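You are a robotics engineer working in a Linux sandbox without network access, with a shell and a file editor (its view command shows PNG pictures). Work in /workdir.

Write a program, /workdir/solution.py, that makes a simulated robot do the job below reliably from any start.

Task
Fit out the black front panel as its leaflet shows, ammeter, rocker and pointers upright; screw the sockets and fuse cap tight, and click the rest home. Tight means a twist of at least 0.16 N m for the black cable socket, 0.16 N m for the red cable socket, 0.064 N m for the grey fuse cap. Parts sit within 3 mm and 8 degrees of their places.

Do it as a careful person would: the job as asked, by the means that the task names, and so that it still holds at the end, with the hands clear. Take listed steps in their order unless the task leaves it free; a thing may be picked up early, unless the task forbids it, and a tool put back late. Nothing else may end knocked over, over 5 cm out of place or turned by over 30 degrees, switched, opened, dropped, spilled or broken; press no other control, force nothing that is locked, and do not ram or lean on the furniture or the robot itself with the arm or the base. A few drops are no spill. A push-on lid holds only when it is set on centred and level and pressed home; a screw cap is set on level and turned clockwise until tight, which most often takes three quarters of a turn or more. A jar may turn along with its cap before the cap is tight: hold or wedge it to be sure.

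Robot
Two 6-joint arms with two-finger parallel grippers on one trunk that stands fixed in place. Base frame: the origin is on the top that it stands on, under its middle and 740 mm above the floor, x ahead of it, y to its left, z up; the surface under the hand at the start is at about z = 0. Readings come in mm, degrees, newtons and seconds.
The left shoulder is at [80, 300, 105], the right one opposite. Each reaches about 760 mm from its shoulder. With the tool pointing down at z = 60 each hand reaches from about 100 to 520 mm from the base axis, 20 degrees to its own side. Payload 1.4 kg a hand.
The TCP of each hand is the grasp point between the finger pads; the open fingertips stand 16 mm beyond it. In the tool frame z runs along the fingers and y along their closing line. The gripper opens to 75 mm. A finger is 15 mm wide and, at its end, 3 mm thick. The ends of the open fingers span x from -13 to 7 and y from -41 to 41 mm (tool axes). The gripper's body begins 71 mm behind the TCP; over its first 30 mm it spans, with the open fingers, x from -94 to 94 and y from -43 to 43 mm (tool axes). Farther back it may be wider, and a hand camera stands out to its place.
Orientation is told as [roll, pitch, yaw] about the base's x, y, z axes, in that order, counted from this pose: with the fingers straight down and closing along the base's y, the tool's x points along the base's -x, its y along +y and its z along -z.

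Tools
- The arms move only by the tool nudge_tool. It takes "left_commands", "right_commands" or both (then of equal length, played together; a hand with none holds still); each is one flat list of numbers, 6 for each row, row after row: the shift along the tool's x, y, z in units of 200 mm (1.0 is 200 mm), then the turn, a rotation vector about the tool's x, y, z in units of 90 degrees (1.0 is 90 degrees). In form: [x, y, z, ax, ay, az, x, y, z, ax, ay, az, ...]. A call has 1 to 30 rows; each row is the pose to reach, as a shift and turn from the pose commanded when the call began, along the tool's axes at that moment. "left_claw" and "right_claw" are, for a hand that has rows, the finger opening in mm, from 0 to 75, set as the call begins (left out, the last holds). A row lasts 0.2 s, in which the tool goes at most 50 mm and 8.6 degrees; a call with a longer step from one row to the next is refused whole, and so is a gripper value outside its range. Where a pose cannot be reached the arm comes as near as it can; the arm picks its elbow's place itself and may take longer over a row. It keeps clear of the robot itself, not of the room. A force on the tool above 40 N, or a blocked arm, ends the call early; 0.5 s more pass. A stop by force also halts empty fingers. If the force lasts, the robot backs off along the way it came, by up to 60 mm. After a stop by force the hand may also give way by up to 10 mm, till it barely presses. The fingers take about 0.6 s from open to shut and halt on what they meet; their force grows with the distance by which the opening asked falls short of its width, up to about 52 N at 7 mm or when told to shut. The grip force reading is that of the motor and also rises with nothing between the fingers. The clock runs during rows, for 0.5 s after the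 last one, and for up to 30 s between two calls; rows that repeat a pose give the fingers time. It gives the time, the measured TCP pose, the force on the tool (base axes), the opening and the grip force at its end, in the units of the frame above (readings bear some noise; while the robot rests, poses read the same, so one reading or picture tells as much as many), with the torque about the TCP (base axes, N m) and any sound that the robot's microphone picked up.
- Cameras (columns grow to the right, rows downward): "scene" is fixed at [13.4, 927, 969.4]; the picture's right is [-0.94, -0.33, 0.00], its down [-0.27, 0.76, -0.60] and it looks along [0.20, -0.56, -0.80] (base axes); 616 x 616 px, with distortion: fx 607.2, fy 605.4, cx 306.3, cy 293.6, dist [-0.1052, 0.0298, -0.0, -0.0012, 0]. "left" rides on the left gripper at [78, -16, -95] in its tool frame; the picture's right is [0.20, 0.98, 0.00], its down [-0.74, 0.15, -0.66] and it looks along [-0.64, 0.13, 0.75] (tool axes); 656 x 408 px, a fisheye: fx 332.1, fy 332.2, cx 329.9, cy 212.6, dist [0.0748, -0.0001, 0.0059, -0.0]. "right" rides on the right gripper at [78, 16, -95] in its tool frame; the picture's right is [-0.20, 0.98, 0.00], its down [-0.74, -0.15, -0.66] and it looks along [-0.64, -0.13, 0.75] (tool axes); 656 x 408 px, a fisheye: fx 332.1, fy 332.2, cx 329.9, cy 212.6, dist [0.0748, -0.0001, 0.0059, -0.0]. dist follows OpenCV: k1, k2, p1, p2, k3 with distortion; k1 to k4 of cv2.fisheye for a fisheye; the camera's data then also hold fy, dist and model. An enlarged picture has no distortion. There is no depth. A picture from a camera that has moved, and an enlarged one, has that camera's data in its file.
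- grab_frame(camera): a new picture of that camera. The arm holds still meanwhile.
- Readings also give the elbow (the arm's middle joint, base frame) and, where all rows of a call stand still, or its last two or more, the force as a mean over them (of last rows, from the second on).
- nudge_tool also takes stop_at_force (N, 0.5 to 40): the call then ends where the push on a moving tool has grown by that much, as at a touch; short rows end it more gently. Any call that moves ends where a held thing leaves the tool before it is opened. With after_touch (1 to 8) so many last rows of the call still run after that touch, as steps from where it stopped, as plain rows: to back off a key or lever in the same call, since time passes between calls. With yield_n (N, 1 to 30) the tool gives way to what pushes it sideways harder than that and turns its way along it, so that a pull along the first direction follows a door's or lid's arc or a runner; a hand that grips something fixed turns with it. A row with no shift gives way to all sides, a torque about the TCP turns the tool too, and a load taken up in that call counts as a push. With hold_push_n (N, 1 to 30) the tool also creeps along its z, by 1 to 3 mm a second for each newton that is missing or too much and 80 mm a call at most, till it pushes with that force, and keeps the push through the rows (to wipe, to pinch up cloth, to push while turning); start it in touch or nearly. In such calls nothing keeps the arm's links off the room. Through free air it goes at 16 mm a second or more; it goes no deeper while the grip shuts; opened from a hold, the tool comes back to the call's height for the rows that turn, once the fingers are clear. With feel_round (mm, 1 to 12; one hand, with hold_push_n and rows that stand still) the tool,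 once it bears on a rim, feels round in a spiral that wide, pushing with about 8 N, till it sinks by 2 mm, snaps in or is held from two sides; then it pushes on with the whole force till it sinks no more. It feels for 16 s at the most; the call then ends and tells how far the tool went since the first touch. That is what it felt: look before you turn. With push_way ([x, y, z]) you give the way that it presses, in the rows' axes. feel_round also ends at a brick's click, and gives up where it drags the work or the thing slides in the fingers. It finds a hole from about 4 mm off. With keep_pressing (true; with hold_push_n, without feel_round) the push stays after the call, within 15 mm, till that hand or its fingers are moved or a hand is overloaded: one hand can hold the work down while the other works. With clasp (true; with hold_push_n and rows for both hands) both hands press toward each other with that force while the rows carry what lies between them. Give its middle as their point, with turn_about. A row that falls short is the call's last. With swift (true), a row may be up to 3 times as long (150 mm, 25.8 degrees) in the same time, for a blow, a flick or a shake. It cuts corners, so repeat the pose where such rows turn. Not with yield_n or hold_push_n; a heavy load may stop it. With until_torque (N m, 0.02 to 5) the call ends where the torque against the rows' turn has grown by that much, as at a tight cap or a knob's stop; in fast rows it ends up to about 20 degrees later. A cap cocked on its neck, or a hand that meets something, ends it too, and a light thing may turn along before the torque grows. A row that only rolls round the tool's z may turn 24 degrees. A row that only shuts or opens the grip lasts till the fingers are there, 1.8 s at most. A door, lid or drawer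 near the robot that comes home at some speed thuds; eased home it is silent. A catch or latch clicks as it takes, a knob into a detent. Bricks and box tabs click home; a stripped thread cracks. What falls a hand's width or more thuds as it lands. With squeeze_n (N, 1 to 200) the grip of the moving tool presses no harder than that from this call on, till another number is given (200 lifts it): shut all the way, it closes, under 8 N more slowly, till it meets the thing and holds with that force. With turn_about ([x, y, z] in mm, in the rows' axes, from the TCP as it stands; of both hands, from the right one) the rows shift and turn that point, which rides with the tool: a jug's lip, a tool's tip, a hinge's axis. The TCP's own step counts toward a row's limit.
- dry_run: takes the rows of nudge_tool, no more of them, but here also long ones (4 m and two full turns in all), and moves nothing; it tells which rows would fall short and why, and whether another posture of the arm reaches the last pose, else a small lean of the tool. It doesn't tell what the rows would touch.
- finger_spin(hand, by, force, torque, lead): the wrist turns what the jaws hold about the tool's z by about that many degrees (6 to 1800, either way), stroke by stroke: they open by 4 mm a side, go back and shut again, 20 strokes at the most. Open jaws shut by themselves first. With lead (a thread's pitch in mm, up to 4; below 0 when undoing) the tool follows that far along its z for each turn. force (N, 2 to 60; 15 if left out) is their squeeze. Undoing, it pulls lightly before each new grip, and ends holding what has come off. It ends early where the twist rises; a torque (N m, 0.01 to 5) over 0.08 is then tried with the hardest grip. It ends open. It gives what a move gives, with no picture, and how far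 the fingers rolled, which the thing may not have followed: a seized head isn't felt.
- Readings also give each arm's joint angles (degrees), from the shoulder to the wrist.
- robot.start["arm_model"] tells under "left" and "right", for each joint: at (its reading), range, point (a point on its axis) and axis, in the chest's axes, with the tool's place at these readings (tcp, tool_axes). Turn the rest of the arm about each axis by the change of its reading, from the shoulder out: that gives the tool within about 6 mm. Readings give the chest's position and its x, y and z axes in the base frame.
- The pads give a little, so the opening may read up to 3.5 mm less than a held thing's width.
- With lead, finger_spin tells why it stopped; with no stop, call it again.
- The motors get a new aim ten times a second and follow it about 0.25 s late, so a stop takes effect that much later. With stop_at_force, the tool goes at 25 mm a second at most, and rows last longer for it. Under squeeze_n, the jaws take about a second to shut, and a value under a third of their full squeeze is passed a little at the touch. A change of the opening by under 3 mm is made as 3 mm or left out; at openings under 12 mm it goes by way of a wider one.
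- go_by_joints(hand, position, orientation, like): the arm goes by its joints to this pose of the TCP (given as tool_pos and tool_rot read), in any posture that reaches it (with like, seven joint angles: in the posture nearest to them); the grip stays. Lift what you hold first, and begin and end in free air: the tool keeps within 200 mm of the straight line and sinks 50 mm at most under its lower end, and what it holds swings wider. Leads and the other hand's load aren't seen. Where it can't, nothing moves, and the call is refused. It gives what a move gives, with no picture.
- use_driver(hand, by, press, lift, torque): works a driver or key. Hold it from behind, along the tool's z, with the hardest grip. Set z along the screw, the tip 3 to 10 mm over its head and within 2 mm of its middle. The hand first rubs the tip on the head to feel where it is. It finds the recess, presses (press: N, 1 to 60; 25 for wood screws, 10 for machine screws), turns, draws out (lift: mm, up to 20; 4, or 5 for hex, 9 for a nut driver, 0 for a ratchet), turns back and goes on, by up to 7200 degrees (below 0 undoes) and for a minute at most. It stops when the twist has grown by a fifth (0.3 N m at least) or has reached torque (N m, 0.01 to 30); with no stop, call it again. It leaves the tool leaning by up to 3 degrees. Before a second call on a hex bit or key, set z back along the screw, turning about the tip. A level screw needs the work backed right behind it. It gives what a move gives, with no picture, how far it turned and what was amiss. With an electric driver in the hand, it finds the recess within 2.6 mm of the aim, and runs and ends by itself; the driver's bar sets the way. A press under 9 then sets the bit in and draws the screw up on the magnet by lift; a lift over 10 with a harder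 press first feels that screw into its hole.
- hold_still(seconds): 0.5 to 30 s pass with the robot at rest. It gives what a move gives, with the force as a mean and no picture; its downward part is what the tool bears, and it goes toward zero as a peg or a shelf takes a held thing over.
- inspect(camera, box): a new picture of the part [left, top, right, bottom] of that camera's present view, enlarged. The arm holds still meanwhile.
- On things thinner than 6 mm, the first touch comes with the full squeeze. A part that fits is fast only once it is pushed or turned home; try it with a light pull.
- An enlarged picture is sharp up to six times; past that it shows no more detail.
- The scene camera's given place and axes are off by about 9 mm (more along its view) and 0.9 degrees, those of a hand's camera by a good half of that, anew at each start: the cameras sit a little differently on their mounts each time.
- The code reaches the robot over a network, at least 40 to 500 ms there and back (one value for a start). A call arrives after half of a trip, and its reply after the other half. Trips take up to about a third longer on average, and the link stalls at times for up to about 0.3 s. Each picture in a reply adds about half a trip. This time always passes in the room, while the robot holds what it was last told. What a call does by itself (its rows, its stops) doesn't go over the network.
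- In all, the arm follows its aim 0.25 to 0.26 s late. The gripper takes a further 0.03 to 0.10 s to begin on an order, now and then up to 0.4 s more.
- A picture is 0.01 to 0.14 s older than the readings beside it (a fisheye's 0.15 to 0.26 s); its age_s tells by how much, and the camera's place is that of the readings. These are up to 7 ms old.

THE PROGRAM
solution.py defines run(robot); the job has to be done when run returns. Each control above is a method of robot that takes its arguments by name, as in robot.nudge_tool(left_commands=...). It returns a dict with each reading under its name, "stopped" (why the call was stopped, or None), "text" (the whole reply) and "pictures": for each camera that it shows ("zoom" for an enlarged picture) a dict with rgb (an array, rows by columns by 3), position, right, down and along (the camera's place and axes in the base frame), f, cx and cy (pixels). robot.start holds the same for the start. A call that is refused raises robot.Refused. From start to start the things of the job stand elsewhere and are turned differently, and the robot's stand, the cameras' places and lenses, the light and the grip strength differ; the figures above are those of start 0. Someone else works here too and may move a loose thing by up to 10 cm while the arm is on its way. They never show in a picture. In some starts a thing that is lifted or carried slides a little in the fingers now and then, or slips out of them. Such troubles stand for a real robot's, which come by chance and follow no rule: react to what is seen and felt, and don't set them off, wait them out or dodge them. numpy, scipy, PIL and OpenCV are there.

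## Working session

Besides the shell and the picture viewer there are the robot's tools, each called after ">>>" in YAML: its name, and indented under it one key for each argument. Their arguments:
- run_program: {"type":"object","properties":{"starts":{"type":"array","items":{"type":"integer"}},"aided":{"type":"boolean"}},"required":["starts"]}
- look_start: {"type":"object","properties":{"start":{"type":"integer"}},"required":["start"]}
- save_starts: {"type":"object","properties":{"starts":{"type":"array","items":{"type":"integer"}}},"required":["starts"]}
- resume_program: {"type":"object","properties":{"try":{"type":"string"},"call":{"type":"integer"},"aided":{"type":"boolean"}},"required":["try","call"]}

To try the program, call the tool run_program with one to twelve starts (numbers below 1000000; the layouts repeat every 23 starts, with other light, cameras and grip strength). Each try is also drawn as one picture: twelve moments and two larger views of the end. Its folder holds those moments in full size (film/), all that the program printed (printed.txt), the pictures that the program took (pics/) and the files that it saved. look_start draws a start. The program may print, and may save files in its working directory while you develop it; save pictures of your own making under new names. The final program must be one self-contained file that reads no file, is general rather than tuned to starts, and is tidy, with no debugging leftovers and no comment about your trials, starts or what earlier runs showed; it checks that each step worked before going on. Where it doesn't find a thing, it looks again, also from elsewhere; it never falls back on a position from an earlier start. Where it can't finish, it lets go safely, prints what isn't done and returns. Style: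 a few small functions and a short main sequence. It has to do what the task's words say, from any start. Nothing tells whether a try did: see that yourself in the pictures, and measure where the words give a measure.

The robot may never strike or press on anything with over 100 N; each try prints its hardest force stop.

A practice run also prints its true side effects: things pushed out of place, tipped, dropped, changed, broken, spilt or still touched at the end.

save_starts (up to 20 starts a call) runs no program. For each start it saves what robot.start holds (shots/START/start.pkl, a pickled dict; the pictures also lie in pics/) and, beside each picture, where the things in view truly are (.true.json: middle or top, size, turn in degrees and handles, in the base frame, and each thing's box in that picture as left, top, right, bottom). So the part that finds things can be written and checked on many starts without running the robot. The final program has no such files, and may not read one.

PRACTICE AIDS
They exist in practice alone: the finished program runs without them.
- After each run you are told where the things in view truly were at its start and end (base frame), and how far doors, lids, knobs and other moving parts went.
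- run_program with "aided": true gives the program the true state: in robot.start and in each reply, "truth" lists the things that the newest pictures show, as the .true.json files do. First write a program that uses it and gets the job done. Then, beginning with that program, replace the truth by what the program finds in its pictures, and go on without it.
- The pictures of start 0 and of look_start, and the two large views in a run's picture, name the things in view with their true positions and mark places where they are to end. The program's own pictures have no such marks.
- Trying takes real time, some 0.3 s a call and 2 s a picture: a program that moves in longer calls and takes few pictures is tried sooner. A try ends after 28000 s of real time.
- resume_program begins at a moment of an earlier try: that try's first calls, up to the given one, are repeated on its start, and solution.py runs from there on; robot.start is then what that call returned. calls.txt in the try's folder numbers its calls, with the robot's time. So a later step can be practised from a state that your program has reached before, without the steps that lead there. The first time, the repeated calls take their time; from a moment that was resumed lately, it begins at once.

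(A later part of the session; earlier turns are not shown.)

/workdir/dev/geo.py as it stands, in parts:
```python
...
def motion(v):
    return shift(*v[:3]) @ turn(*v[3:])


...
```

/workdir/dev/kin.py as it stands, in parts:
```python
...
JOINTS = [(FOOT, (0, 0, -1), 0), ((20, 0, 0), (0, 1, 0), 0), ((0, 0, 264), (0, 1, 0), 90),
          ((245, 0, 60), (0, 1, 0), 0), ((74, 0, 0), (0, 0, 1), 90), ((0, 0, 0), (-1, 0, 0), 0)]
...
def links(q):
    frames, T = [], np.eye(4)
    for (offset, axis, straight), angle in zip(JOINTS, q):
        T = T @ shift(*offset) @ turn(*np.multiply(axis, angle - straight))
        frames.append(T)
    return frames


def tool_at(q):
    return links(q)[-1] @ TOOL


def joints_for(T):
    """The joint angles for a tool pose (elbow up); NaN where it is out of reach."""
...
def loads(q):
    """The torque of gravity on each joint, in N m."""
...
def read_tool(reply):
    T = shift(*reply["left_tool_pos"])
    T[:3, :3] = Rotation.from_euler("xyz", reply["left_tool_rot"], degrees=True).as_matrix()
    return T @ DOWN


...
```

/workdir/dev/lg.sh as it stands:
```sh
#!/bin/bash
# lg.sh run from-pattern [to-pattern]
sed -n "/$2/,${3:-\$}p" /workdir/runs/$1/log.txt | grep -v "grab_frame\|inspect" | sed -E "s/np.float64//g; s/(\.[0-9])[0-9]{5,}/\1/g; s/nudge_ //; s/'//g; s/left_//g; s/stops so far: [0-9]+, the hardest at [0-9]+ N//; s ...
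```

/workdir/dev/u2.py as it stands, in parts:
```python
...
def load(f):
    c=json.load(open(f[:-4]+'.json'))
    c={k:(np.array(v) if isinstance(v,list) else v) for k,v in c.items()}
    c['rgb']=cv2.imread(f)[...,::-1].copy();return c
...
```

View /workdir/start0/pics/000_scene.png

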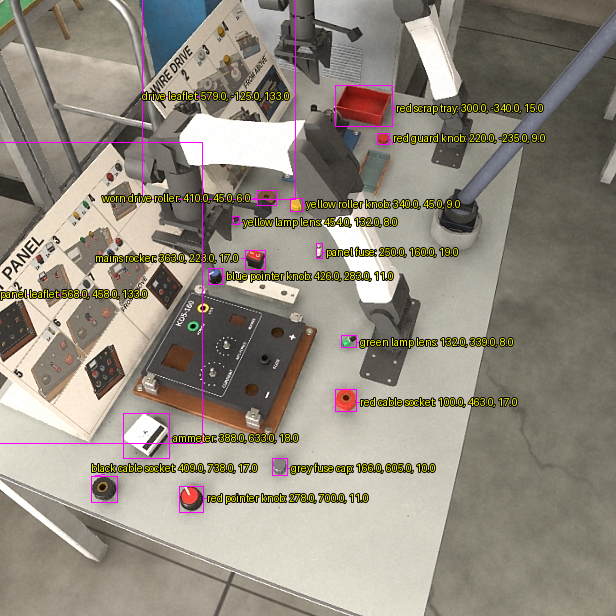

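```bash
cd /workdir; dev/lg.sh 019_start6 "===== ammeter" "/===== green/" | cut -c1-220 | head -120
```

```text
===== ammeter
#32 17 {claw: 75} t 83.7 [391.2 568.3 132.6] F [0.5 0.2 1.3] Tz -0.02 w 74.9 0.1 
measure ammeter [(ammeter (0.47)) (fuse cap (0.11)) (yellow lens (0.09))]
at [395.1 591.4 18.65] low 1.04 tilt 1.0 yaw 33.29 0.64
plan direct 3.68 16 66.0
#34 23 {claw: (66.0)} t 90.5 [411.3 592.9 83.2] F [6.6 4.7 1.8] Tz -0.02 w 65.9 0.0 
measure ammeter [(ammeter (0.52)) (fuse (0.11)) (fuse cap (0.1))]
at [396.85 588.86 19.3 ] low 1.67 tilt 1.0 yaw 33.19 0.73
plan direct 3.69 16 66.0
#36 2 {claw: (66.0)} t 93.1 [413.3 592.9 65.0] F [3.1 2.3 0.8] Tz -0.05 w 65.9 0.0 
#37 2 t 94.2 [412.7 591.6 45.3] F [3.3 2.9 1.3] Tz -0.03 w 65.9 0.1 
#38 2 t 95.4 [412.0 592.1 42.8] F [-1.8 -1.1 0.0] Tz 0.02 w 65.9 0.0 
grasp off [ 1.01 -0.79 0.61 0.15 -0.14 0.02] held [ -0. -0. -40. 0. 0. 90.]
#39 3 {claw: 0.0 squeeze_n: 40} t 97.3 [412.4 589.8 42.8] F [-1.2 -1.1 0.2] Tz -0.04 w 51.1 33.8 
#40 3 t 98.8 [412.9 588.3 74.3] F [-1.6 -0.5 -1.9] Tz 0.01 w 51.1 33.9 
in hand [ 0.1 4.23 -0.23 6.05 0.28 -0.29] 0.49
#42 9 t 101.9 [442.4 451.2 106.7] F [5.4 1.9 1.0] Tz 0.03 w 51.1 33.8 
in hand [ 0. 0.01 -0.02 0.04 -0.01 0.04] 0.49
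local [ 0.76 -0.47 -0.07] [ 0.03 -0.38 -0. ] 0.76
#45 2 t 104.1 [444.8 448.9 99.1] F [2.8 1.2 0.5] Tz 0.0 w 51.1 33.4 
#46 2 t 105.2 [442.7 449.1 98.7] F [1.2 1.0 0.1] Tz 0.0 w 51.1 34.1 
#47 2 t 106.6 [442.5 449.6 99.8] F [-2.5 -0.6 -2.6] Tz -0.01 w 51.1 34.0 
above 45 [ 1.48 2.67 7.84 5.32 -4.86 0.15]
#48 4 t 108.2 [443.8 451.1 95.0] F [0.5 0.4 4.2] Tz 0.02 w 51.1 34.4 
dipped 45 [ 3.22 4.21 2.88 5.51 -5.55 0.2 ]
#49 4 t 109.8 [442.9 448.2 95.1] F [1.7 0.6 2.5] Tz -0.01 w 51.1 34.2 
dragged 45 [ 3.14 2.19 2.89 6.58 -6.78 -0.21]
#50 4 t 111.3 [444.8 452.7 94.0] F [-1.4 -0.8 0.9] Tz -0.01 w 51.1 33.7 
righted 45 [ 1.8 3.44 2.42 2.37 -1.85 -0.15]
#51 6 t 113.3 [445.6 453.3 92.5] F [-1.3 -0.6 10.0] Tz 0.05 w 51.1 34.3 
sunk 45 [ 2.67 4.09 0.9 2.47 -1.95 -0.04]
#53 3 t 115.1 [443.1 451.3 105.0] F [-3.4 -1.8 -1.2] Tz 0.06 w 51.1 34.0 
in hand [-0.03 0.15 0.08 0.17 0.07 -0.03] 0.48
#55 2 t 116.7 [445.4 452.0 96.0] F [5.2 1.3 1.4] Tz 0.04 w 51.1 33.8 
#56 2 t 117.9 [443.6 449.1 97.0] F [2.2 1.0 0.0] Tz -0.01 w 51.1 33.5 
#57 2 t 119.1 [442.1 447.8 97.2] F [-0.1 0.3 -0.8] Tz -0.04 w 51.1 34.2 
above 45 [ 0.83 0.91 5.39 5.3 -4.51 -0.08]
#58 4 t 120.7 [443.8 449.3 91.7] F [1.5 0.8 2.2] Tz 0.01 w 51.1 33.2 
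dipped 45 [ 3.08 2.23 -0.33 5.19 -5.39 0.23]
#59 4 t 122.3 [441.4 445.9 91.2] F [3.0 1.4 1.5] Tz -0.01 w 51.1 33.5 
dragged 45 [ 1.44 -0.6 -0.96 5.81 -6.59 0.28]
#60 4 t 123.8 [441.9 450.1 87.7] F [-1.3 -0.6 -2.5] Tz 0.0 w 51.1 33.8 
righted 45 [-1.64 0.21 -3.63 1.4 -1.08 0.52]
#61 6 t 125.8 [443.7 451.1 73.1] F [-0.5 0.1 3.0] Tz -0.11 w 51.1 34.3 
sunk 45 [ -0.26 0.58 -18.13 0.68 -0.48 0.38]
#62 3 t 127.2 [443.3 451.0 73.7] F [0.3 -0.1 -1.4] Tz -0.1 w 51.1 34.0 
#63 3 {claw: 63.1} t 128.8 [443.6 451.3 74.5] F [0.6 -0.5 -0.9] Tz -0.01 w 63.2 0.0 
#64 3 t 130.1 [442.7 452.8 122.1] F [-2.6 0.0 -1.0] Tz 0.0 w 63.2 0.0 
seen [-0.58 1.23 2.67 -0.17 0.25 1.09] 0.67
#66 30 {claw: 0} t 137.5 [457.4 462.6 145.7] F [-4.5 -2.7 -3.1] Tz -0.04 w 0.0 0.1 
#67 3 {claw: 0} t 138.8 [446.9 457.2 99.8] F [3.1 1.4 0.3] Tz -0.01 w 0.0 0.2 
#68 2 t 140.0 [444.7 456.9 92.8] F [3.0 0.9 1.6] Tz 0.01 w 0.0 0.1 
#69 2 t 141.2 [445.0 457.0 91.1] F [3.2 1.1 0.4] Tz -0.02 w 0.0 0.1 
#70 5 t 142.9 [445.2 456.6 83.0] F [4.0 1.4 6.6] Tz 0.04 w 0.0 0.1 
touch [ 0.25 0.07 -1.75 0.4 -0.39 -0.08]
#71 14 {stop_at_force: 24} t 146.7 [444.1 455.3 83.0] F [-2.7 -1.0 2.9] Tz 0.02 w 0.0 0.0 heard: snap / stopped in row 13 (left hand): the force on the tool changed by as much as was asked; the commanded pose now lies on
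pressed [ 2.23 0.58 -0.73 4.57 -2.4 -0.23]
#72 3 t 148.1 [443.6 457.1 106.2] F [-3.0 -0.4 -1.3] Tz 0.0 w 0.0 0.1 
seen [-0.67 0.33 1.24 0.36 0.49 0.68] 0.66
===== rocker
#74 23 {claw: 75} t 153.9 [437.2 133.9 120.0] F [2.1 -1.3 1.2] Tz 0.03 w 75.1 0.1 
measure rocker [(rocker (0.35)) (fuse cap (0.17)) (fuse (0.08))]
at [450.58 139.04 11.91] low 0.32 tilt 0.12 yaw 9.06 0.32
plan 35.5 4.37 38 1 (array([136.87 485.32 9.41]) (0.1))
#76 16 {claw: (38.0)} t 161.7 [462.0 121.4 70.9] F [2.8 -1.2 1.1] Tz -0.01 w 37.1 0.1 
measure rocker [(rocker (0.33)) (fuse cap (0.15)) (black socket (0.09))]
at [449.31 138.19 12.13] low 0.2 tilt 0.15 yaw 7.35 0.42
plan 35.09 3.95 61 1 (array([136.87 485.32 9.41]) (0.1))
#78 2 {claw: (38.0)} t 167.0 [459.6 120.2 47.7] F [2.0 -1.6 0.5] Tz 0.02 w 37.1 0.1 
#79 2 t 168.2 [462.3 119.5 32.4] F [-5.9 2.7 0.0] Tz 0.0 w 37.1 0.0 
#80 2 t 169.4 [461.2 119.0 26.1] F [-0.3 0.3 0.3] Tz -0.02 w 37.1 0.0 
grasp off [ 0.43 -0.03 0.18 -0.1 -0.13 0.11] held [-24.5 -0. -12. 69.28 69.28 69.28]
#81 3 {claw: 0.0 squeeze_n: 40} t 170.9 [460.9 118.8 26.0] F [-0.9 0.0 0.4] Tz -0.01 w 31.1 36.2 
#82 3 t 172.3 [459.3 119.4 52.8] F [-1.3 -0.2 -1.4] Tz 0.03 w 31.1 35.7 
in hand [ 0.4 -0.1 -0.11 2.26 -0.16 -0.58] 0.63
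#84 30 t 179.5 [370.0 412.6 173.0] F [1.0 -0.2 0.8] Tz -0.02 w 31.1 35.6 
#85 30 t 186.3 [134.5 506.3 146.9] F [0.1 0.3 -0.4] Tz -0.03 w 31.1 36.1 
#86 5 t 188.1 [126.1 503.7 51.8] F [0.3 0.8 0.4] Tz -0.01 w 31.1 35.9 
#87 2 t 189.3 [126.9 504.9 34.5] F [-0.7 -0.1 0.1] Tz 0.0 w 31.1 35.4 
#88 3 t 190.7 [126.6 505.0 31.3] F [0.5 -0.8 8.5] Tz -0.05 w 31.1 35.9 
down off [ 0.01 1.7 0.46 -0.12 0.06 -0.03]
#89 3 t 192.0 [126.6 505.2 31.7] F [-0.1 1.1 2.9] Tz -0.01 w 31.1 35.9 
#90 3 {claw: 43.1} t 193.8 [126.2 504.0 30.0] F [-0.1 -1.1 -0.4] Tz -0.01 w 43.0 0.0 
#91 3 t 195.2 [129.0 502.6 72.1] F [-1.1 -3.5 -1.9] Tz 0.04 w 43.0 0.0 
#92 23 {claw: 75} t 200.5 [137.6 485.9 128.7] F [0.4 1.1 0.4] Tz -0.02 w 75.1 0.0 
measure rocker [(rocker (0.47)) (fuse cap (0.17)) (fuse (0.08))]
at [123.02 489.97 11.51] low -0.46 tilt 0.16 yaw -105.57 0.35
#94 dry_run every row is in reach
plan 19.2 5.3 80 1 (array([146.52 566.3  0. ]) (1.0))
#95 25 {claw: (46.0)} t 211.2 [98.2 511.1 68.2] F [0.5 0.6 1.1] Tz -0.01 w 45.5 0.0 
measure rocker [(rocker (0.49)) (fuse cap (0.15)) (fuse (0.12))]
at [121.93 488.54 11.74] low -0.25 tilt 0.13 yaw -106.27 0.48
#97 dry_run every row is in reach
plan 19.42 5.52 80 1 (array([146.52 566.3  0. ]) (1.0))
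#98 2 {claw: (46.0)} t 217.2 [98.9 507.7 43.1] F [-0.6 -0.3 0.6] Tz -0.01 w 45.5 0.1 
#99 2 t 218.4 [109.0 507.4 26.3] F [-1.0 -0.4 0.4] Tz 0.0 w 45.5 0.1 
#100 2 t 219.6 [110.0 505.5 24.4] F [0.2 0.1 1.6] Tz 0.01 w 45.5 0.1 
grasp off [-0.32 0.32 1.06 -0.03 0.23 -0.09] held [-18.77 0. -27.75 39.04 39.04 83.72]
#101 3 {claw: 0.0 squeeze_n: 40} t 221.4 [110.7 505.4 24.6] F [-1.0 0.4 0.0] Tz 0.01 w 31.1 33.1 
#102 3 t 222.7 [112.0 504.1 57.3] F [0.8 -0.3 -0.8] Tz 0.01 w 31.1 34.0 
in hand [ 0.08 1.33 -0.96 0.5 0.88 1.82] 0.6
#104 30 t 230.0 [142.3 573.0 148.5] F [0.1 1.2 0.2] Tz 0.07 w 31.1 33.6 
#105 4 t 231.6 [146.4 580.7 65.1] F [-0.8 0.6 2.2] Tz 0.0 w 31.1 32.9 
#106 2 t 232.7 [146.2 575.9 47.6] F [-0.4 0.7 0.4] Tz 0.02 w 31.1 33.8 
#107 3 t 234.1 [147.1 580.3 44.6] F [-0.1 -0.3 3.3] Tz 0.02 w 31.1 33.4 
down off [ 2.97 -3.09 2.39 -0.88 -0.71 0.05]
#108 3 t 235.5 [147.9 580.4 44.7] F [-0.5 0.2 0.0] Tz -0.02 w 31.1 33.3 
#109 3 {claw: 43.1} t 237.1 [147.1 580.0 44.0] F [-0.3 1.3 0.2] Tz -0.01 w 43.0 0.1 
#110 3 t 238.4 [127.7 574.2 74.5] F [1.1 -0.1 -0.8] Tz 0.03 w 43.0 0.0 
#111 22 {claw: 75} t 243.6 [160.8 562.5 137.5] F [-0.1 -0.2 0.4] Tz -0.05 w 75.1 0.0 
measure rocker [(rocker (0.51)) (red knob (0.26)) (fuse cap (0.13))]
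at [148.31 570.9 16.41] low 0.29 tilt 1.0 yaw -79.73 0.57
plan direct 6.56 12 46.0
#113 16 {claw: (46.0)} t 248.4 [160.2 582.2 83.4] F [-0.2 0.5 1.8] Tz 0.02 w 47.3 0.0 
measure rocker [(rocker (0.54)) (red knob (0.3)) (fuse cap (0.13))]
at [149.68 569.8 16.52] low 0.22 tilt 1.0 yaw -79.59 0.55
plan direct 6.62 12 46.0
#115 2 {claw: (46.0)} t 250.6 [163.6 579.3 58.7] F [0.1 0.8 1.0] Tz -0.01 w 47.3 0.0 
#116 2 t 251.8 [162.8 579.1 37.9] F [0.6 0.6 1.0] Tz 0.0 w 47.3 0.0 
grasp off [ 0.33 -0.63 -0.15 0.09 0.22 0.24] held [ -0. 0. -36.5 -0. 0. -90. ]
```

View /workdir/runs/019_start6/film.png

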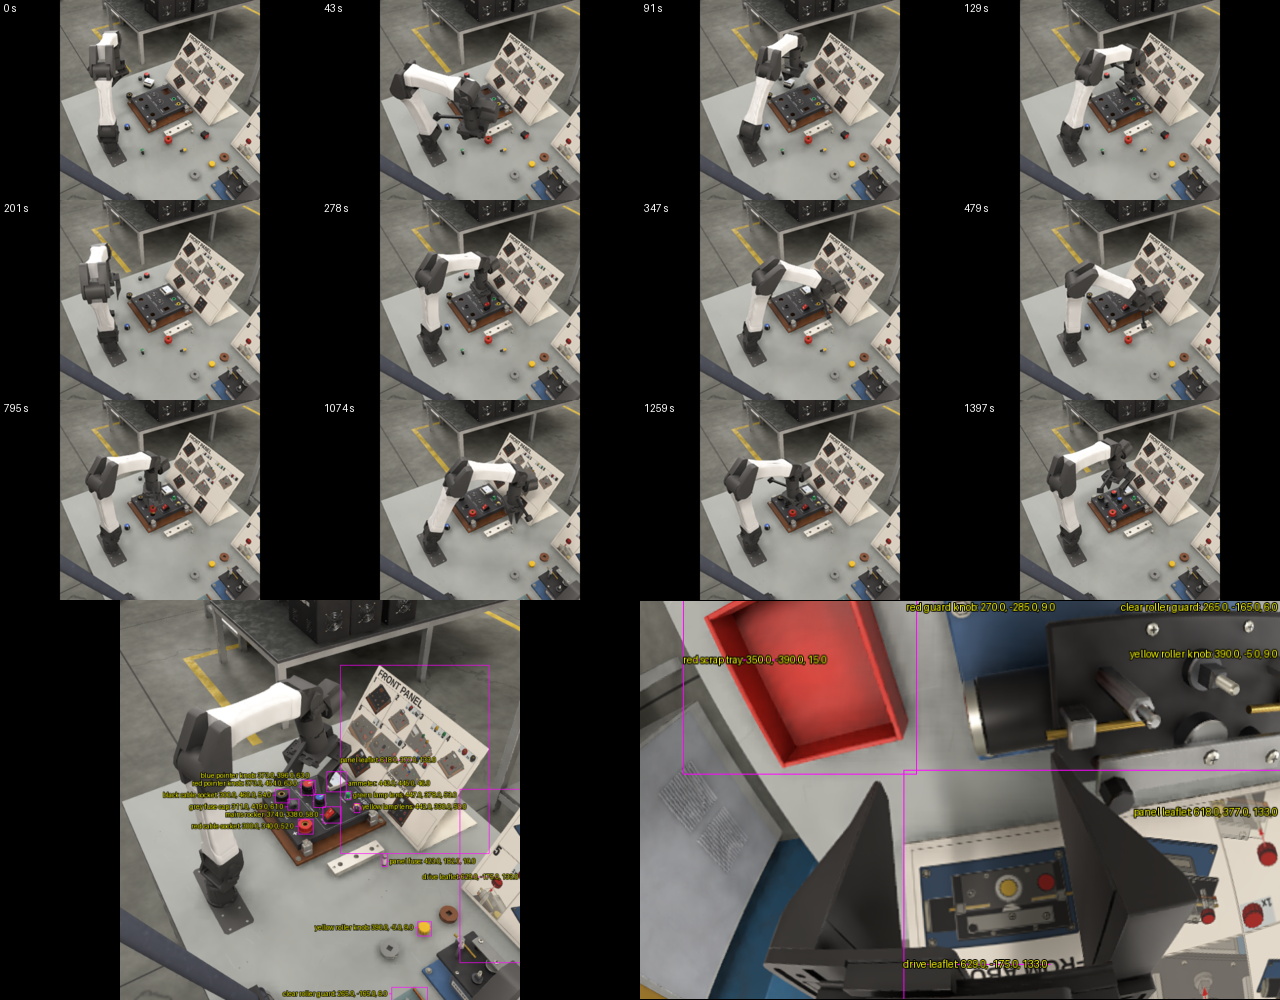

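```bash
cd /workdir; cat tmp/i2.py; python3 -c "import mujoco" ; python3 - <<'E'
import pickle
C=pickle.load(open('/workdir/runs/019_start6/calls.pkl','rb'))
print(C[70][3]['text']); print(C[70][3].keys())
import collections,re
c=collections.Counter()
for r in ('5','6','15'):
    for x in pickle.load(open(f'/workdir/runs/019_start{r}/calls.pkl','rb')):
        for l in x[3]['text'].split('\n'):
            if l and not l.startswith(('left_','right_','chest','clock')): c[re.sub(r'-?[\d.]+','#',l)[:330]]+=1
for k,v in c.most_common(): print(v,k)
E
```

```text
exec(open('/workdir/dev/u2.py').read())
def jac(q):
    T=tool_at(q);J=[]
    for F,(_,ax,_) in zip(links(q),JOINTS):
        a=F[:3,:3]@ax;J.append(np.r_[np.cross(a,T[:3,3]-F[:3,3])/1000,a])
    return np.array(J)
D=[];TAU=[]
for s in (5,6,15):
    L=open(f'runs/019_start{s}/log.txt').read().split('\n')
    C={c[0]:c for c in pickle.load(open(f'runs/019_start{s}/calls.pkl','rb'))}
    for i,l in enumerate(L):
        if ' above ' in l[:16]:
            n=int(L[i-1].split('#')[1].split()[0]);cmd=read_tool(C[n][3])
            for m in range(n+1,n+5):
                _,name,k,r=C[m];cmd=cmd@motion(np.array(k['left_commands'][-6:])*(200,200,200,90,90,90))
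                q=joints_for(read_tool(r));D.append(joints_for(cmd)-q);TAU.append(jac(q)@np.r_[r['left_ft_force'],r['left_torque']])
D,TAU=np.array(D),np.array(TAU)
for j in range(6):
    a=np.polyfit(np.radians(D[:,j]),TAU[:,j],1);res=TAU[:,j]-np.polyval(a,np.radians(D[:,j]))
    print(j+1,'kp',-a[0].round(1),'res',res.std().round(3),'D range',D[:,j].min().round(1),D[:,j].max().round(1),'corr',np.corrcoef(D[:,j],TAU[:,j])[0,1].round(2))
clock: 146.7
left_tool_pos: [444.1, 455.3, 83.0]
left_tool_rot: [-8.3, -8.5, 67.7]
left_ft_force: [-2.7, -1.0, 2.9]
left_torque: [-0.02, 0.12, 0.02]
left_width: 0.0
left_grip_force: 0.0
left_joint angles: [-26.3, 28.1, 0.0, 78.6, 61.4, 89.3, 40.8]
left_elbow: [190.0, 364.1, 338.1]
right_tool_pos: [396.2, -295.5, 121.6]
right_tool_rot: [0.3, 1.6, 0.1]
right_ft_force: [1.7, -0.5, 1.4]
right_torque: [-0.02, -0.01, -0.01]
right_width: 75.1
right_grip_force: 0.0
right_joint angles: [0.6, 25.9, 0.0, 73.7, 81.9, 89.7, 0.4]
right_elbow: [194.9, -299.2, 342.9]
left joints allow a turn about the tool's z of: [160.0, -70.0]
chest position: [0.1, 0.0, 105.0]
chest axes: [[1.0, 0.0, 0.0001], [0.0, 1.0, 0.0001], [-0.0001, -0.0001, 1.0]]
heard: snap
stopped in row 13 (left hand): the force on the tool changed by as much as was asked; the commanded pose now lies on the row's line, as far along as the tool got
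dict_keys(['stopped', 'text', 'clock', 'left_tool_pos', 'left_tool_rot', 'left_ft_force', 'left_torque', 'left_width', 'left_grip_force', 'left_joint angles', 'left_elbow', 'right_tool_pos', 'right_tool_rot', 'right_ft_force', 'right_torque', 'right_width', 'right_grip_force', 'right_joint angles', 'right_elbow', "left joints allow a turn about the tool's z of", 'chest position', 'chest axes', 'heard', 'stopped in row 13 (left hand)'])
993 left joints allow a turn about the tool's z of: [#, #]
557 stops so far: #, the hardest at # N
261 # times; it has an f, cx and cy of its own
122 taken
31 every row is in reach
19 fingers rolled: #
19 strokes: #
16 stopped in row # (left hand): the force on the tool changed by as much as was asked; the commanded pose now lies on the row's line, as far along as the tool got
11 heard: snap
11 left hand would fall short: row # (row #: the arm would meet the robot's body; short by # mm and # degrees; another posture of the arm reaches the last pose)
3 stopped in row # (left hand): the force on the tool passed its limit at # N (the readings are from after the stop); the commanded pose is now the measured one
2 left hand would fall short: row # (row #: the arm would meet the robot's body; short by # mm and # degrees; no clear posture reaches the last pose from here; it does with the tool turned by [#, #, #] degrees about the base axes)
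2 stopped in row # (left hand): the held thing left the tool; the commanded pose is now the measured one
1 stopped: the jaws are shut, and hold nothing
1 heard: thud, thud
1 heard: thud
1 stopped: the twist at the wrist rose to the torque asked for
```

```bash
cd /workdir; cat > tmp/i3.py <<'E'
exec(open('/workdir/dev/u2.py').read())
def jac(q):
    T=tool_at(q);J=[]
    for F,(_,ax,_) in zip(links(q),JOINTS):
        a=F[:3,:3]@ax;J.append(np.r_[np.cross(a,T[:3,3]-F[:3,3])/1000,a])
    return np.array(J)
K=np.array([80,80,80,10,10,10.])
def chain(run):
    C=pickle.load(open(f'/workdir/runs/{run}/calls.pkl','rb'))
    rel=np.eye(4);out=[];seg=0
    for n,name,k,r in C:
        if name=='finger_spin' or r['stopped']: seg+=1;rel=np.eye(4);continue
        if name!='nudge_tool': continue
        rel=rel@motion(np.array(k['left_commands'][-6:])*(200,200,200,90,90,90))
        q=joints_for(read_tool(r));out.append(dict(n=n,seg=seg,rel=rel,q=q,tau=jac(q)@np.r_[r['left_ft_force'],r['left_torque']],r=r,k=k))
    return out
if __name__=='__main__':
  for run in ('019_start6','019_start5','019_start15'):
    O=chain(run)
    for seg in sorted({o['seg'] for o in O}):
        S=[o for o in O if o['seg']==seg]
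        if len(S)<25: continue
        L=np.array([loads(o['q']) for o in S])
        def E(x): return np.array([joints_for(read_tool(S[0]['r'])@motion(x[:6])@inv(S[0]['rel'])@o['rel'])-o['q'] for o in S])
        tau=np.array([o['tau'] for o in S])
        def res(x): return np.nan_to_num((E(x)+np.degrees(tau/K)-L*np.r_[0,x[6:10],0])*np.array([1,1,1,.3,.3,.3])).ravel()
        x=least_squares(res,np.zeros(10),loss='soft_l1',f_scale=.1).x
        print(run,seg,len(S),x,'res',(res(x).reshape(-1,6)/np.array([1,1,1,.3,.3,.3])).std(0))
        if seg==0 and run.endswith('6'):
            e=E(x)
            for i in range(1,len(S)): print(S[i]['n'],S[i]['q'].round(0),'dq',S[i]['q']-S[i-1]['q'],'e',e[i],'tau',-np.degrees(tau[i]/K))
E
python3 tmp/i3.py | sed -E 's/ +/ /g' | cut -c1-200
```

```text
019_start6 0 47 [ 0.64 0.05 0.94 -0.09 -0.01 -0.06 -0.01 0.01 -2.17 -0.66] res [0.2 0.6 0.46 3.91 0.73 0.68]
3 [-19. 22. 75. 80. 88. 1.] dq [ -2.24 37.99 -25.18 -0.18 -3.05 -2.19] e [-0.14 0.48 0.02 0.21 -0.06 -0.13] tau [ 0.28 0.04 -0.23 -2.14 -1.2 0. ]
5 [-41. 18. 86. 79. 68. 53.] dq [-21.88 -3.56 11.02 -1.32 -19.62 51.19] e [-0.16 -0.22 0.39 -0.38 -0.11 0.25] tau [-0.13 0.14 0.36 1.57 1.35 -0.52]
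7 [-23. -20. 122. 50. 91. 87.] dq [ 17.34 -37.69 36.17 -29.24 22.79 34.17] e [ 0.29 -0.18 0.51 -0.44 0.44 0.35] tau [ 0.27 0.16 0.44 1.85 -0.79 -0.41]
9 [ -1. 8. 87. 79. 110. 51.] dq [ 22.9 27.86 -34.68 29.42 18.97 -36.01] e [ 0.09 0.62 -0.59 0.4 0.21 -0.12] tau [ 0.29 -0.18 -0.46 -2.22 -0.95 0.43]
11 [ -2. 18. 84. 79. 102. -52.] dq [ -1.17 10.14 -2.62 0.03 -7.66 -102.47] e [ 0.02 0.41 0.13 0.02 -0.12 -0.12] tau [-0.14 0.02 0.14 0.81 -0. 0.14]
13 [-23. -20. 121. 53. 77. -83.] dq [-20.96 -38.82 36.58 -26.13 -25.5 -31.55] e [-0.24 -0.35 0.45 -0.44 -0.37 -0.16] tau [-0.04 0.18 0.43 1.83 -0.02 0.35]
15 [-36. -14. 112. 58. 66. -17.] dq [-13.5 6.34 -8.95 5.43 -10.52 66.42] e [-0.12 0.45 -0.35 0.24 -0.22 0.35] tau [-0.1 -0.1 -0.2 -0.84 0.02 -0.04]
17 [ 52. -18. 110. 80. 87. 3.] dq [88.47 -3.59 -1.75 21.66 20.61 19.64] e [-0.04 -0.24 0.28 0.17 0.03 -0.33] tau [-0.01 0.16 0.36 0.95 0.31 -0.07]
19 [46. 9. 76. 79. 88. 2.] dq [ -6.64 26.49 -34.31 -0.91 1.47 -0.22] e [-0.47 0.55 -0.75 0.46 -0.31 0.09] tau [ 0.04 -0.28 -0.56 -2.69 -0.26 0.33]
21 [18. 15. 69. 76. 89. 2.] dq [-27.79 6.74 -6.91 -2.61 0.16 -0.22] e [-0.13 0.45 -0.4 0.2 -0.26 0.6 ] tau [-0.28 -0.13 -0.6 -4.12 1.02 -0.12]
23 [-50. -17. 110. 79. 61. 48.] dq [-67.48 -32.15 41.14 2.53 -27.93 46.13] e [-0.03 -0.08 0.24 -0.13 0.01 0.7 ] tau [ 0.08 -0.06 -0.44 -1.78 -2.02 0.8 ]
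24 [-52. -17. 111. 79. 60. 50.] dq [-2.57 -0.72 0.88 0.04 -0.78 1.66] e [ 0.01 -0.02 0.38 -0.22 -0.31 0.48] tau [ 0.13 0.07 0.28 1.06 0.12 -0.08]
26 [-42. 11. 73. 80. 88. 4.] dq [ 10.63 28.8 -38.41 0.6 28.24 -46.24] e [ 0.09 0.37 -0.32 0.28 0.35 -0.27] tau [-0.06 -0.17 -0.4 -2.27 0.19 0.09]
28 [-61. -14. 108. 79. 89. 3.] dq [-19.57 -25.08 34.95 -1.08 0.57 -0.94] e [ 0.14 -0.17 0.4 0.27 0.13 0.5 ] tau [ 0.14 0.04 0.24 1.58 -0.96 0.43]
30 [ 7. -38. 122. 80. 89. 7.] dq [ 68.41 -23.94 14.66 1.1 0.24 4.36] e [-0.16 -0.35 0.5 -0. 0.05 -0.13] tau [ 0.05 0.03 0.15 0.4 -0.6 0.32]
32 [-40. 34. 57. 76. 88. 1.] dq [-47.03 71.94 -65.12 -4.08 -0.58 -6.67] e [-0.01 0.67 -0.26 0.23 -0.04 0.06] tau [-0.06 0.37 0.31 0.82 0.45 0.01]
34 [-35. 40. 60. 77. 88. -92.] dq [ 4.68 5.85 2.36 1.78 -0.33 -92.5 ] e [ 0.04 -0.09 0.08 -0.09 0.17 -0.03] tau [-0.22 0.65 1.61 11.07 -0.26 2.16]
36 [-35. 39. 65. 72. 88. -92.] dq [ 0.13 -0.81 5.54 -5.63 -0.03 -0.04] e [ 0.02 -0.29 0.26 0.05 -0.2 -0.11] tau [-0.1 0.34 0.81 5.27 -0.3 1.27]
37 [-35. 39. 70. 67. 88. -92.] dq [-0.02 -0.05 4.52 -4.46 -0.3 0. ] e [ 0.03 -0.08 0.33 -0.12 -0.26 -0.17] tau [ 0.02 0.58 1.06 6.06 -0.61 1.28]
38 [-35. 40. 70. 67. 87. -92.] dq [-0.18 0.2 0.2 -0.18 -0.21 -0.28] e [ 0.22 -0.06 0.19 -0.11 -0.11 0.04] tau [ 0.11 -0.13 -0.43 -3.19 -0.08 -0.66]
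39 [-35. 39. 70. 67. 87. -92.] dq [ 0.23 -0.17 0.26 0.01 -0.09 0.14] e [-0.01 0.11 -0.06 -0.08 -0.02 -0.1 ] tau [-0.06 -0.01 -0.27 -2.21 0.16 -0.17]
40 [-35. 39. 63. 75. 87. -92.] dq [ 0.2 -0.09 -7.03 7.41 0.02 0.19] e [ 0.04 -0.27 -0.23 0.28 -0.13 -0.13] tau [ 0.21 -0.6 -0.61 -2.16 -0.02 -0.49]
42 [ -19. 27. 74. 78. 82. -108.] dq [ 15.62 -12.15 11.15 3.09 -5.45 -16.32] e [ 0.07 -0.21 0.01 -0.14 -0.09 -0.34] tau [-0.04 0.3 1.18 8.35 -0.29 1.25]
45 [ -18. 21. 86. 65. 85. -107.] dq [ 1.56 -6.43 11.99 -12.41 2.7 0.94] e [ 0.07 -0.42 0.37 -0.29 0.3 -0.08] tau [ 0.03 0.14 0.64 4.18 -0.16 0.69]
46 [ -18. 20. 87. 65. 85. -107.] dq [-0.12 -0.42 0.67 -0.25 -0. -0.02] e [ 0.2 -0.19 0.03 -0.16 0.72 0.2 ] tau [ 0.15 0.03 0.28 1.96 -0.4 0.28]
47 [ -17. 20. 87. 65. 85. -107.] dq [ 0.28 -0.01 -0.15 0.09 0.81 0.57] e [ 0.05 0.05 -0.15 -0.12 0.33 -0.09] tau [ 0.1 -0.69 -0.97 -3.82 0.33 -0.66]
48 [ -18. 20. 88. 63. 85. -107.] dq [-0.17 -0.22 1.52 -2.02 -0.04 -0.14] e [ 0.04 0.76 0.97 -1.14 -0.03 -0.26] tau [ 0.07 1.06 0.89 1.01 -1.16 0.15]
49 [ -17. 18. 91. 61. 86. -107.] dq [ 0.66 -1.76 2.73 -2.46 0.73 0.16] e [ 0.17 0.49 1.03 0.54 -0.69 0.36] tau [-0.02 0.64 0.82 2.68 -0.79 0.62]
50 [ -19. 25. 81. 70. 83. -108.] dq [-1.67 6.35 -9.83 9.56 -2.68 -1.38] e [-0.06 1.15 0.3 0.88 -1.35 -0.03] tau [-0.07 0.24 -0.1 -2.03 -0.36 -0.23]
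51 [ -19. 25. 81. 70. 84. -108.] dq [-0.01 0.12 0.19 -0.45 0.07 0.09] e [-0.48 2.71 2.18 -2.39 -1.41 -0.55] tau [ 0.01 2.61 1.58 -1.74 -2.38 -0.43]
53 [ -19. 26. 76. 76. 83. -108.] dq [-0.24 1.51 -5.36 6.06 -0.95 -0.07] e [-0.18 0.72 -0.4 -0.03 -0.45 -0.43] tau [-0.08 -0.32 -0.87 -5.37 0.43 -1.2 ]
55 [ -18. 22. 86. 66. 84. -108.] dq [ 0.61 -4.69 9.55 -10.21 1.43 0.39] e [ 0.39 -0.41 0.69 -0.55 0.35 0.2 ] tau [-0.18 0.39 1.23 7.36 0.02 1.12]
56 [ -18. 20. 87. 65. 85. -108.] dq [ 0.52 -1.08 1.39 -0.8 0.5 0.17] e [ 0.47 -0.42 0.31 -0.19 0.71 0.63] tau [ 0.03 0. 0.43 3.22 -0.18 0.59]
57 [ -17. 20. 87. 65. 85. -107.] dq [ 0.48 -0.11 0.14 0.2 0.83 0.75] e [ 0.06 -0.32 -0.21 -0.03 0.23 0.3 ] tau [ 0.06 -0.21 -0.16 -0.14 0.18 0.13]
58 [ -17. 20. 89. 63. 85. -107.] dq [-0.28 -0.18 1.62 -2.26 -0.37 0.01] e [-0.09 0.21 0.5 -0.71 0.11 -0.05] tau [ 0.07 0.62 0.77 2.79 -0.47 0.38]
59 [ -17. 18. 92. 60. 85. -106.] dq [ 0.5 -1.92 3. -2.44 0.3 0.5 ] e [ 0.21 0.1 0.29 0.95 -0.12 0.24] tau [ 0.06 0.44 0.94 4.88 -0.25 0.81]
60 [ -19. 25. 82. 70. 83. -108.] dq [-1.71 6.64 -9.71 9.76 -2.71 -1.28] e [-0.01 0.46 -0.53 1.06 -0.8 -0.28] tau [-0.02 -0.69 -0.73 -2.13 -0.1 -0.33]
61 [ -19. 26. 83. 68. 82. -108.] dq [-0.27 1.5 1.03 -1.69 -0.5 -0.42] e [-0.17 0.63 0.53 -0.97 -0.29 -0.29] tau [ 0. 0.89 0.57 0.28 -1.1 0.65]
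62 [ -19. 26. 83. 68. 82. -108.] dq [ 0.03 -0.15 0.09 0.05 0.09 -0.18] e [ 0.01 -0.19 -0.31 -0.04 0.1 0.48] tau [-0.13 -0.35 -0.19 0.43 0.09 0.66]
63 [ -19. 26. 83. 68. 82. -108.] dq [-0.05 -0.11 -0.01 -0.07 -0.06 -0.03] e [ 0.06 -0.08 -0.29 0.07 0.17 0.51] tau [-0.21 -0.23 -0.08 0.57 0.74 0.2 ]
64 [ -19. 26. 73. 79. 82. -108.] dq [ -0.23 -0.32 -10.34 10.44 0.03 -0. ] e [-0.07 0.02 -0.14 -0.17 0.16 -0.02] tau [ 0.28 -0.24 -0.58 -3.52 -0.9 -0.66]
66 [-25. 35. 53. 80. 91. 36.] dq [ -6.16 9.44 -19.87 1.61 8.85 144.33] e [-0.14 0.63 -0.4 0.25 0.1 0.34] tau [-0.27 -0.73 -1.2 -7.3 0.5 0.92]
67 [-26. 35. 64. 75. 91. 42.] dq [-0.34 -0.25 11.01 -5.55 0.15 5.56] e [-0.12 -0.41 0.48 -0.12 0.19 0.13] tau [ 0.03 0.07 0.57 4.52 -0.03 -0.52]
68 [-26. 34. 67. 72. 91. 42.] dq [-0.04 -1.05 3.25 -2.49 0.12 -0.06] e [-0.08 -0.54 1.06 -0.81 0.18 -0.03] tau [-0.08 0.48 0.8 4.26 0.52 -0.68]
69 [-26. 34. 68. 72. 91. 42.] dq [ 0.01 -0.08 0.52 -0.58 -0.02 -0.1 ] e [-0.03 -0.58 1.14 -0.93 0.19 -0.08] tau [-0.07 0.13 0.62 4.57 0.47 -0.53]
70 [-26. 33. 71. 69. 91. 42.] dq [ 0.05 -0.82 3.13 -3.01 -0.04 -0. ] e [-0.06 0.22 1.89 -1.87 0.24 -0.15] tau [-0.03 1.85 1.83 5.12 1.03 -1.08]
019_start6 1 60 [-0.56 -0.69 1.45 -0.45 0.19 -0. 0. -0.03 -1.89 -0.31] res [0.17 0.49 0.36 2.34 0.71 0.42]
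019_start6 2 41 [-1.54 0.44 -1.83 -0.28 0.2 -0.02 -0.01 -0.09 -0.44 0.01] res [0.24 0.4 0.29 2.27 0.9 0.39]
019_start6 3 51 [ 0.23 -1.15 -2.63 -0.11 0.23 0.07 -0.06 -0.1 -0.15 0.95] res [0.16 0.38 0.29 1.64 0.81 0.37]
019_start6 10 67 [ -0.77 0.43 -4.06 -0.05 -0.19 0.11 -0.01 -0.05 -1.67 -10.92] res [0.2 0.41 0.56 3.27 0.56 0.61]
019_start6 12 26 [ 0.26 4.59 1.47 -0.83 0.07 0.04 0.02 0.1 -3.41 -1.83] res [0.24 0.59 0.56 4.01 0.64 0.33]
019_start5 0 36 [ 3.23 1.37 1.64 -0.07 0.57 -0.17 -0.01 0.04 -2.21 -3.8 ] res [0.2 0.42 0.47 2.95 0.6 0.43]
019_start5 1 57 [ 0.39 0.32 3. 0.03 0.53 0.01 0.04 -0.02 -0.02 -0.53] res [0.16 0.37 0.58 2.83 0.61 0.52]
019_start5 2 68 [ 0.07 -0.62 1.66 0.08 0.61 -0.02 0.02 -0. 0.24 -0.09] res [0.21 0.37 0.37 2.11 0.56 0.24]
019_start15 0 54 [-0.51 0.45 -0.72 -0.04 -0.2 -0.41 0.02 -0.08 -2.66 -2.83] res [0.18 0.52 0.3 2.51 0.54 0.5 ]
019_start15 1 62 [-1.13 -1.44 -0.41 0.39 0.12 -0.13 0.01 0.02 -0.54 -1.63] res [0.22 0.33 0.4 2.5 0.8 0.51]
019_start15 4 50 [ 0.06 0.9 0.92 -0.26 0.63 -0.09 0.03 -0.03 1.26 -4.2 ] res [0.27 0.4 0.35 2.28 0.76 0.39]
019_start15 6 52 [-0.11 -1.68 3.01 0.6 -0.18 -0.16 0.04 0.01 -0.26 -2.85] res [0.18 0.46 0.43 3.56 0.62 0.38]
```

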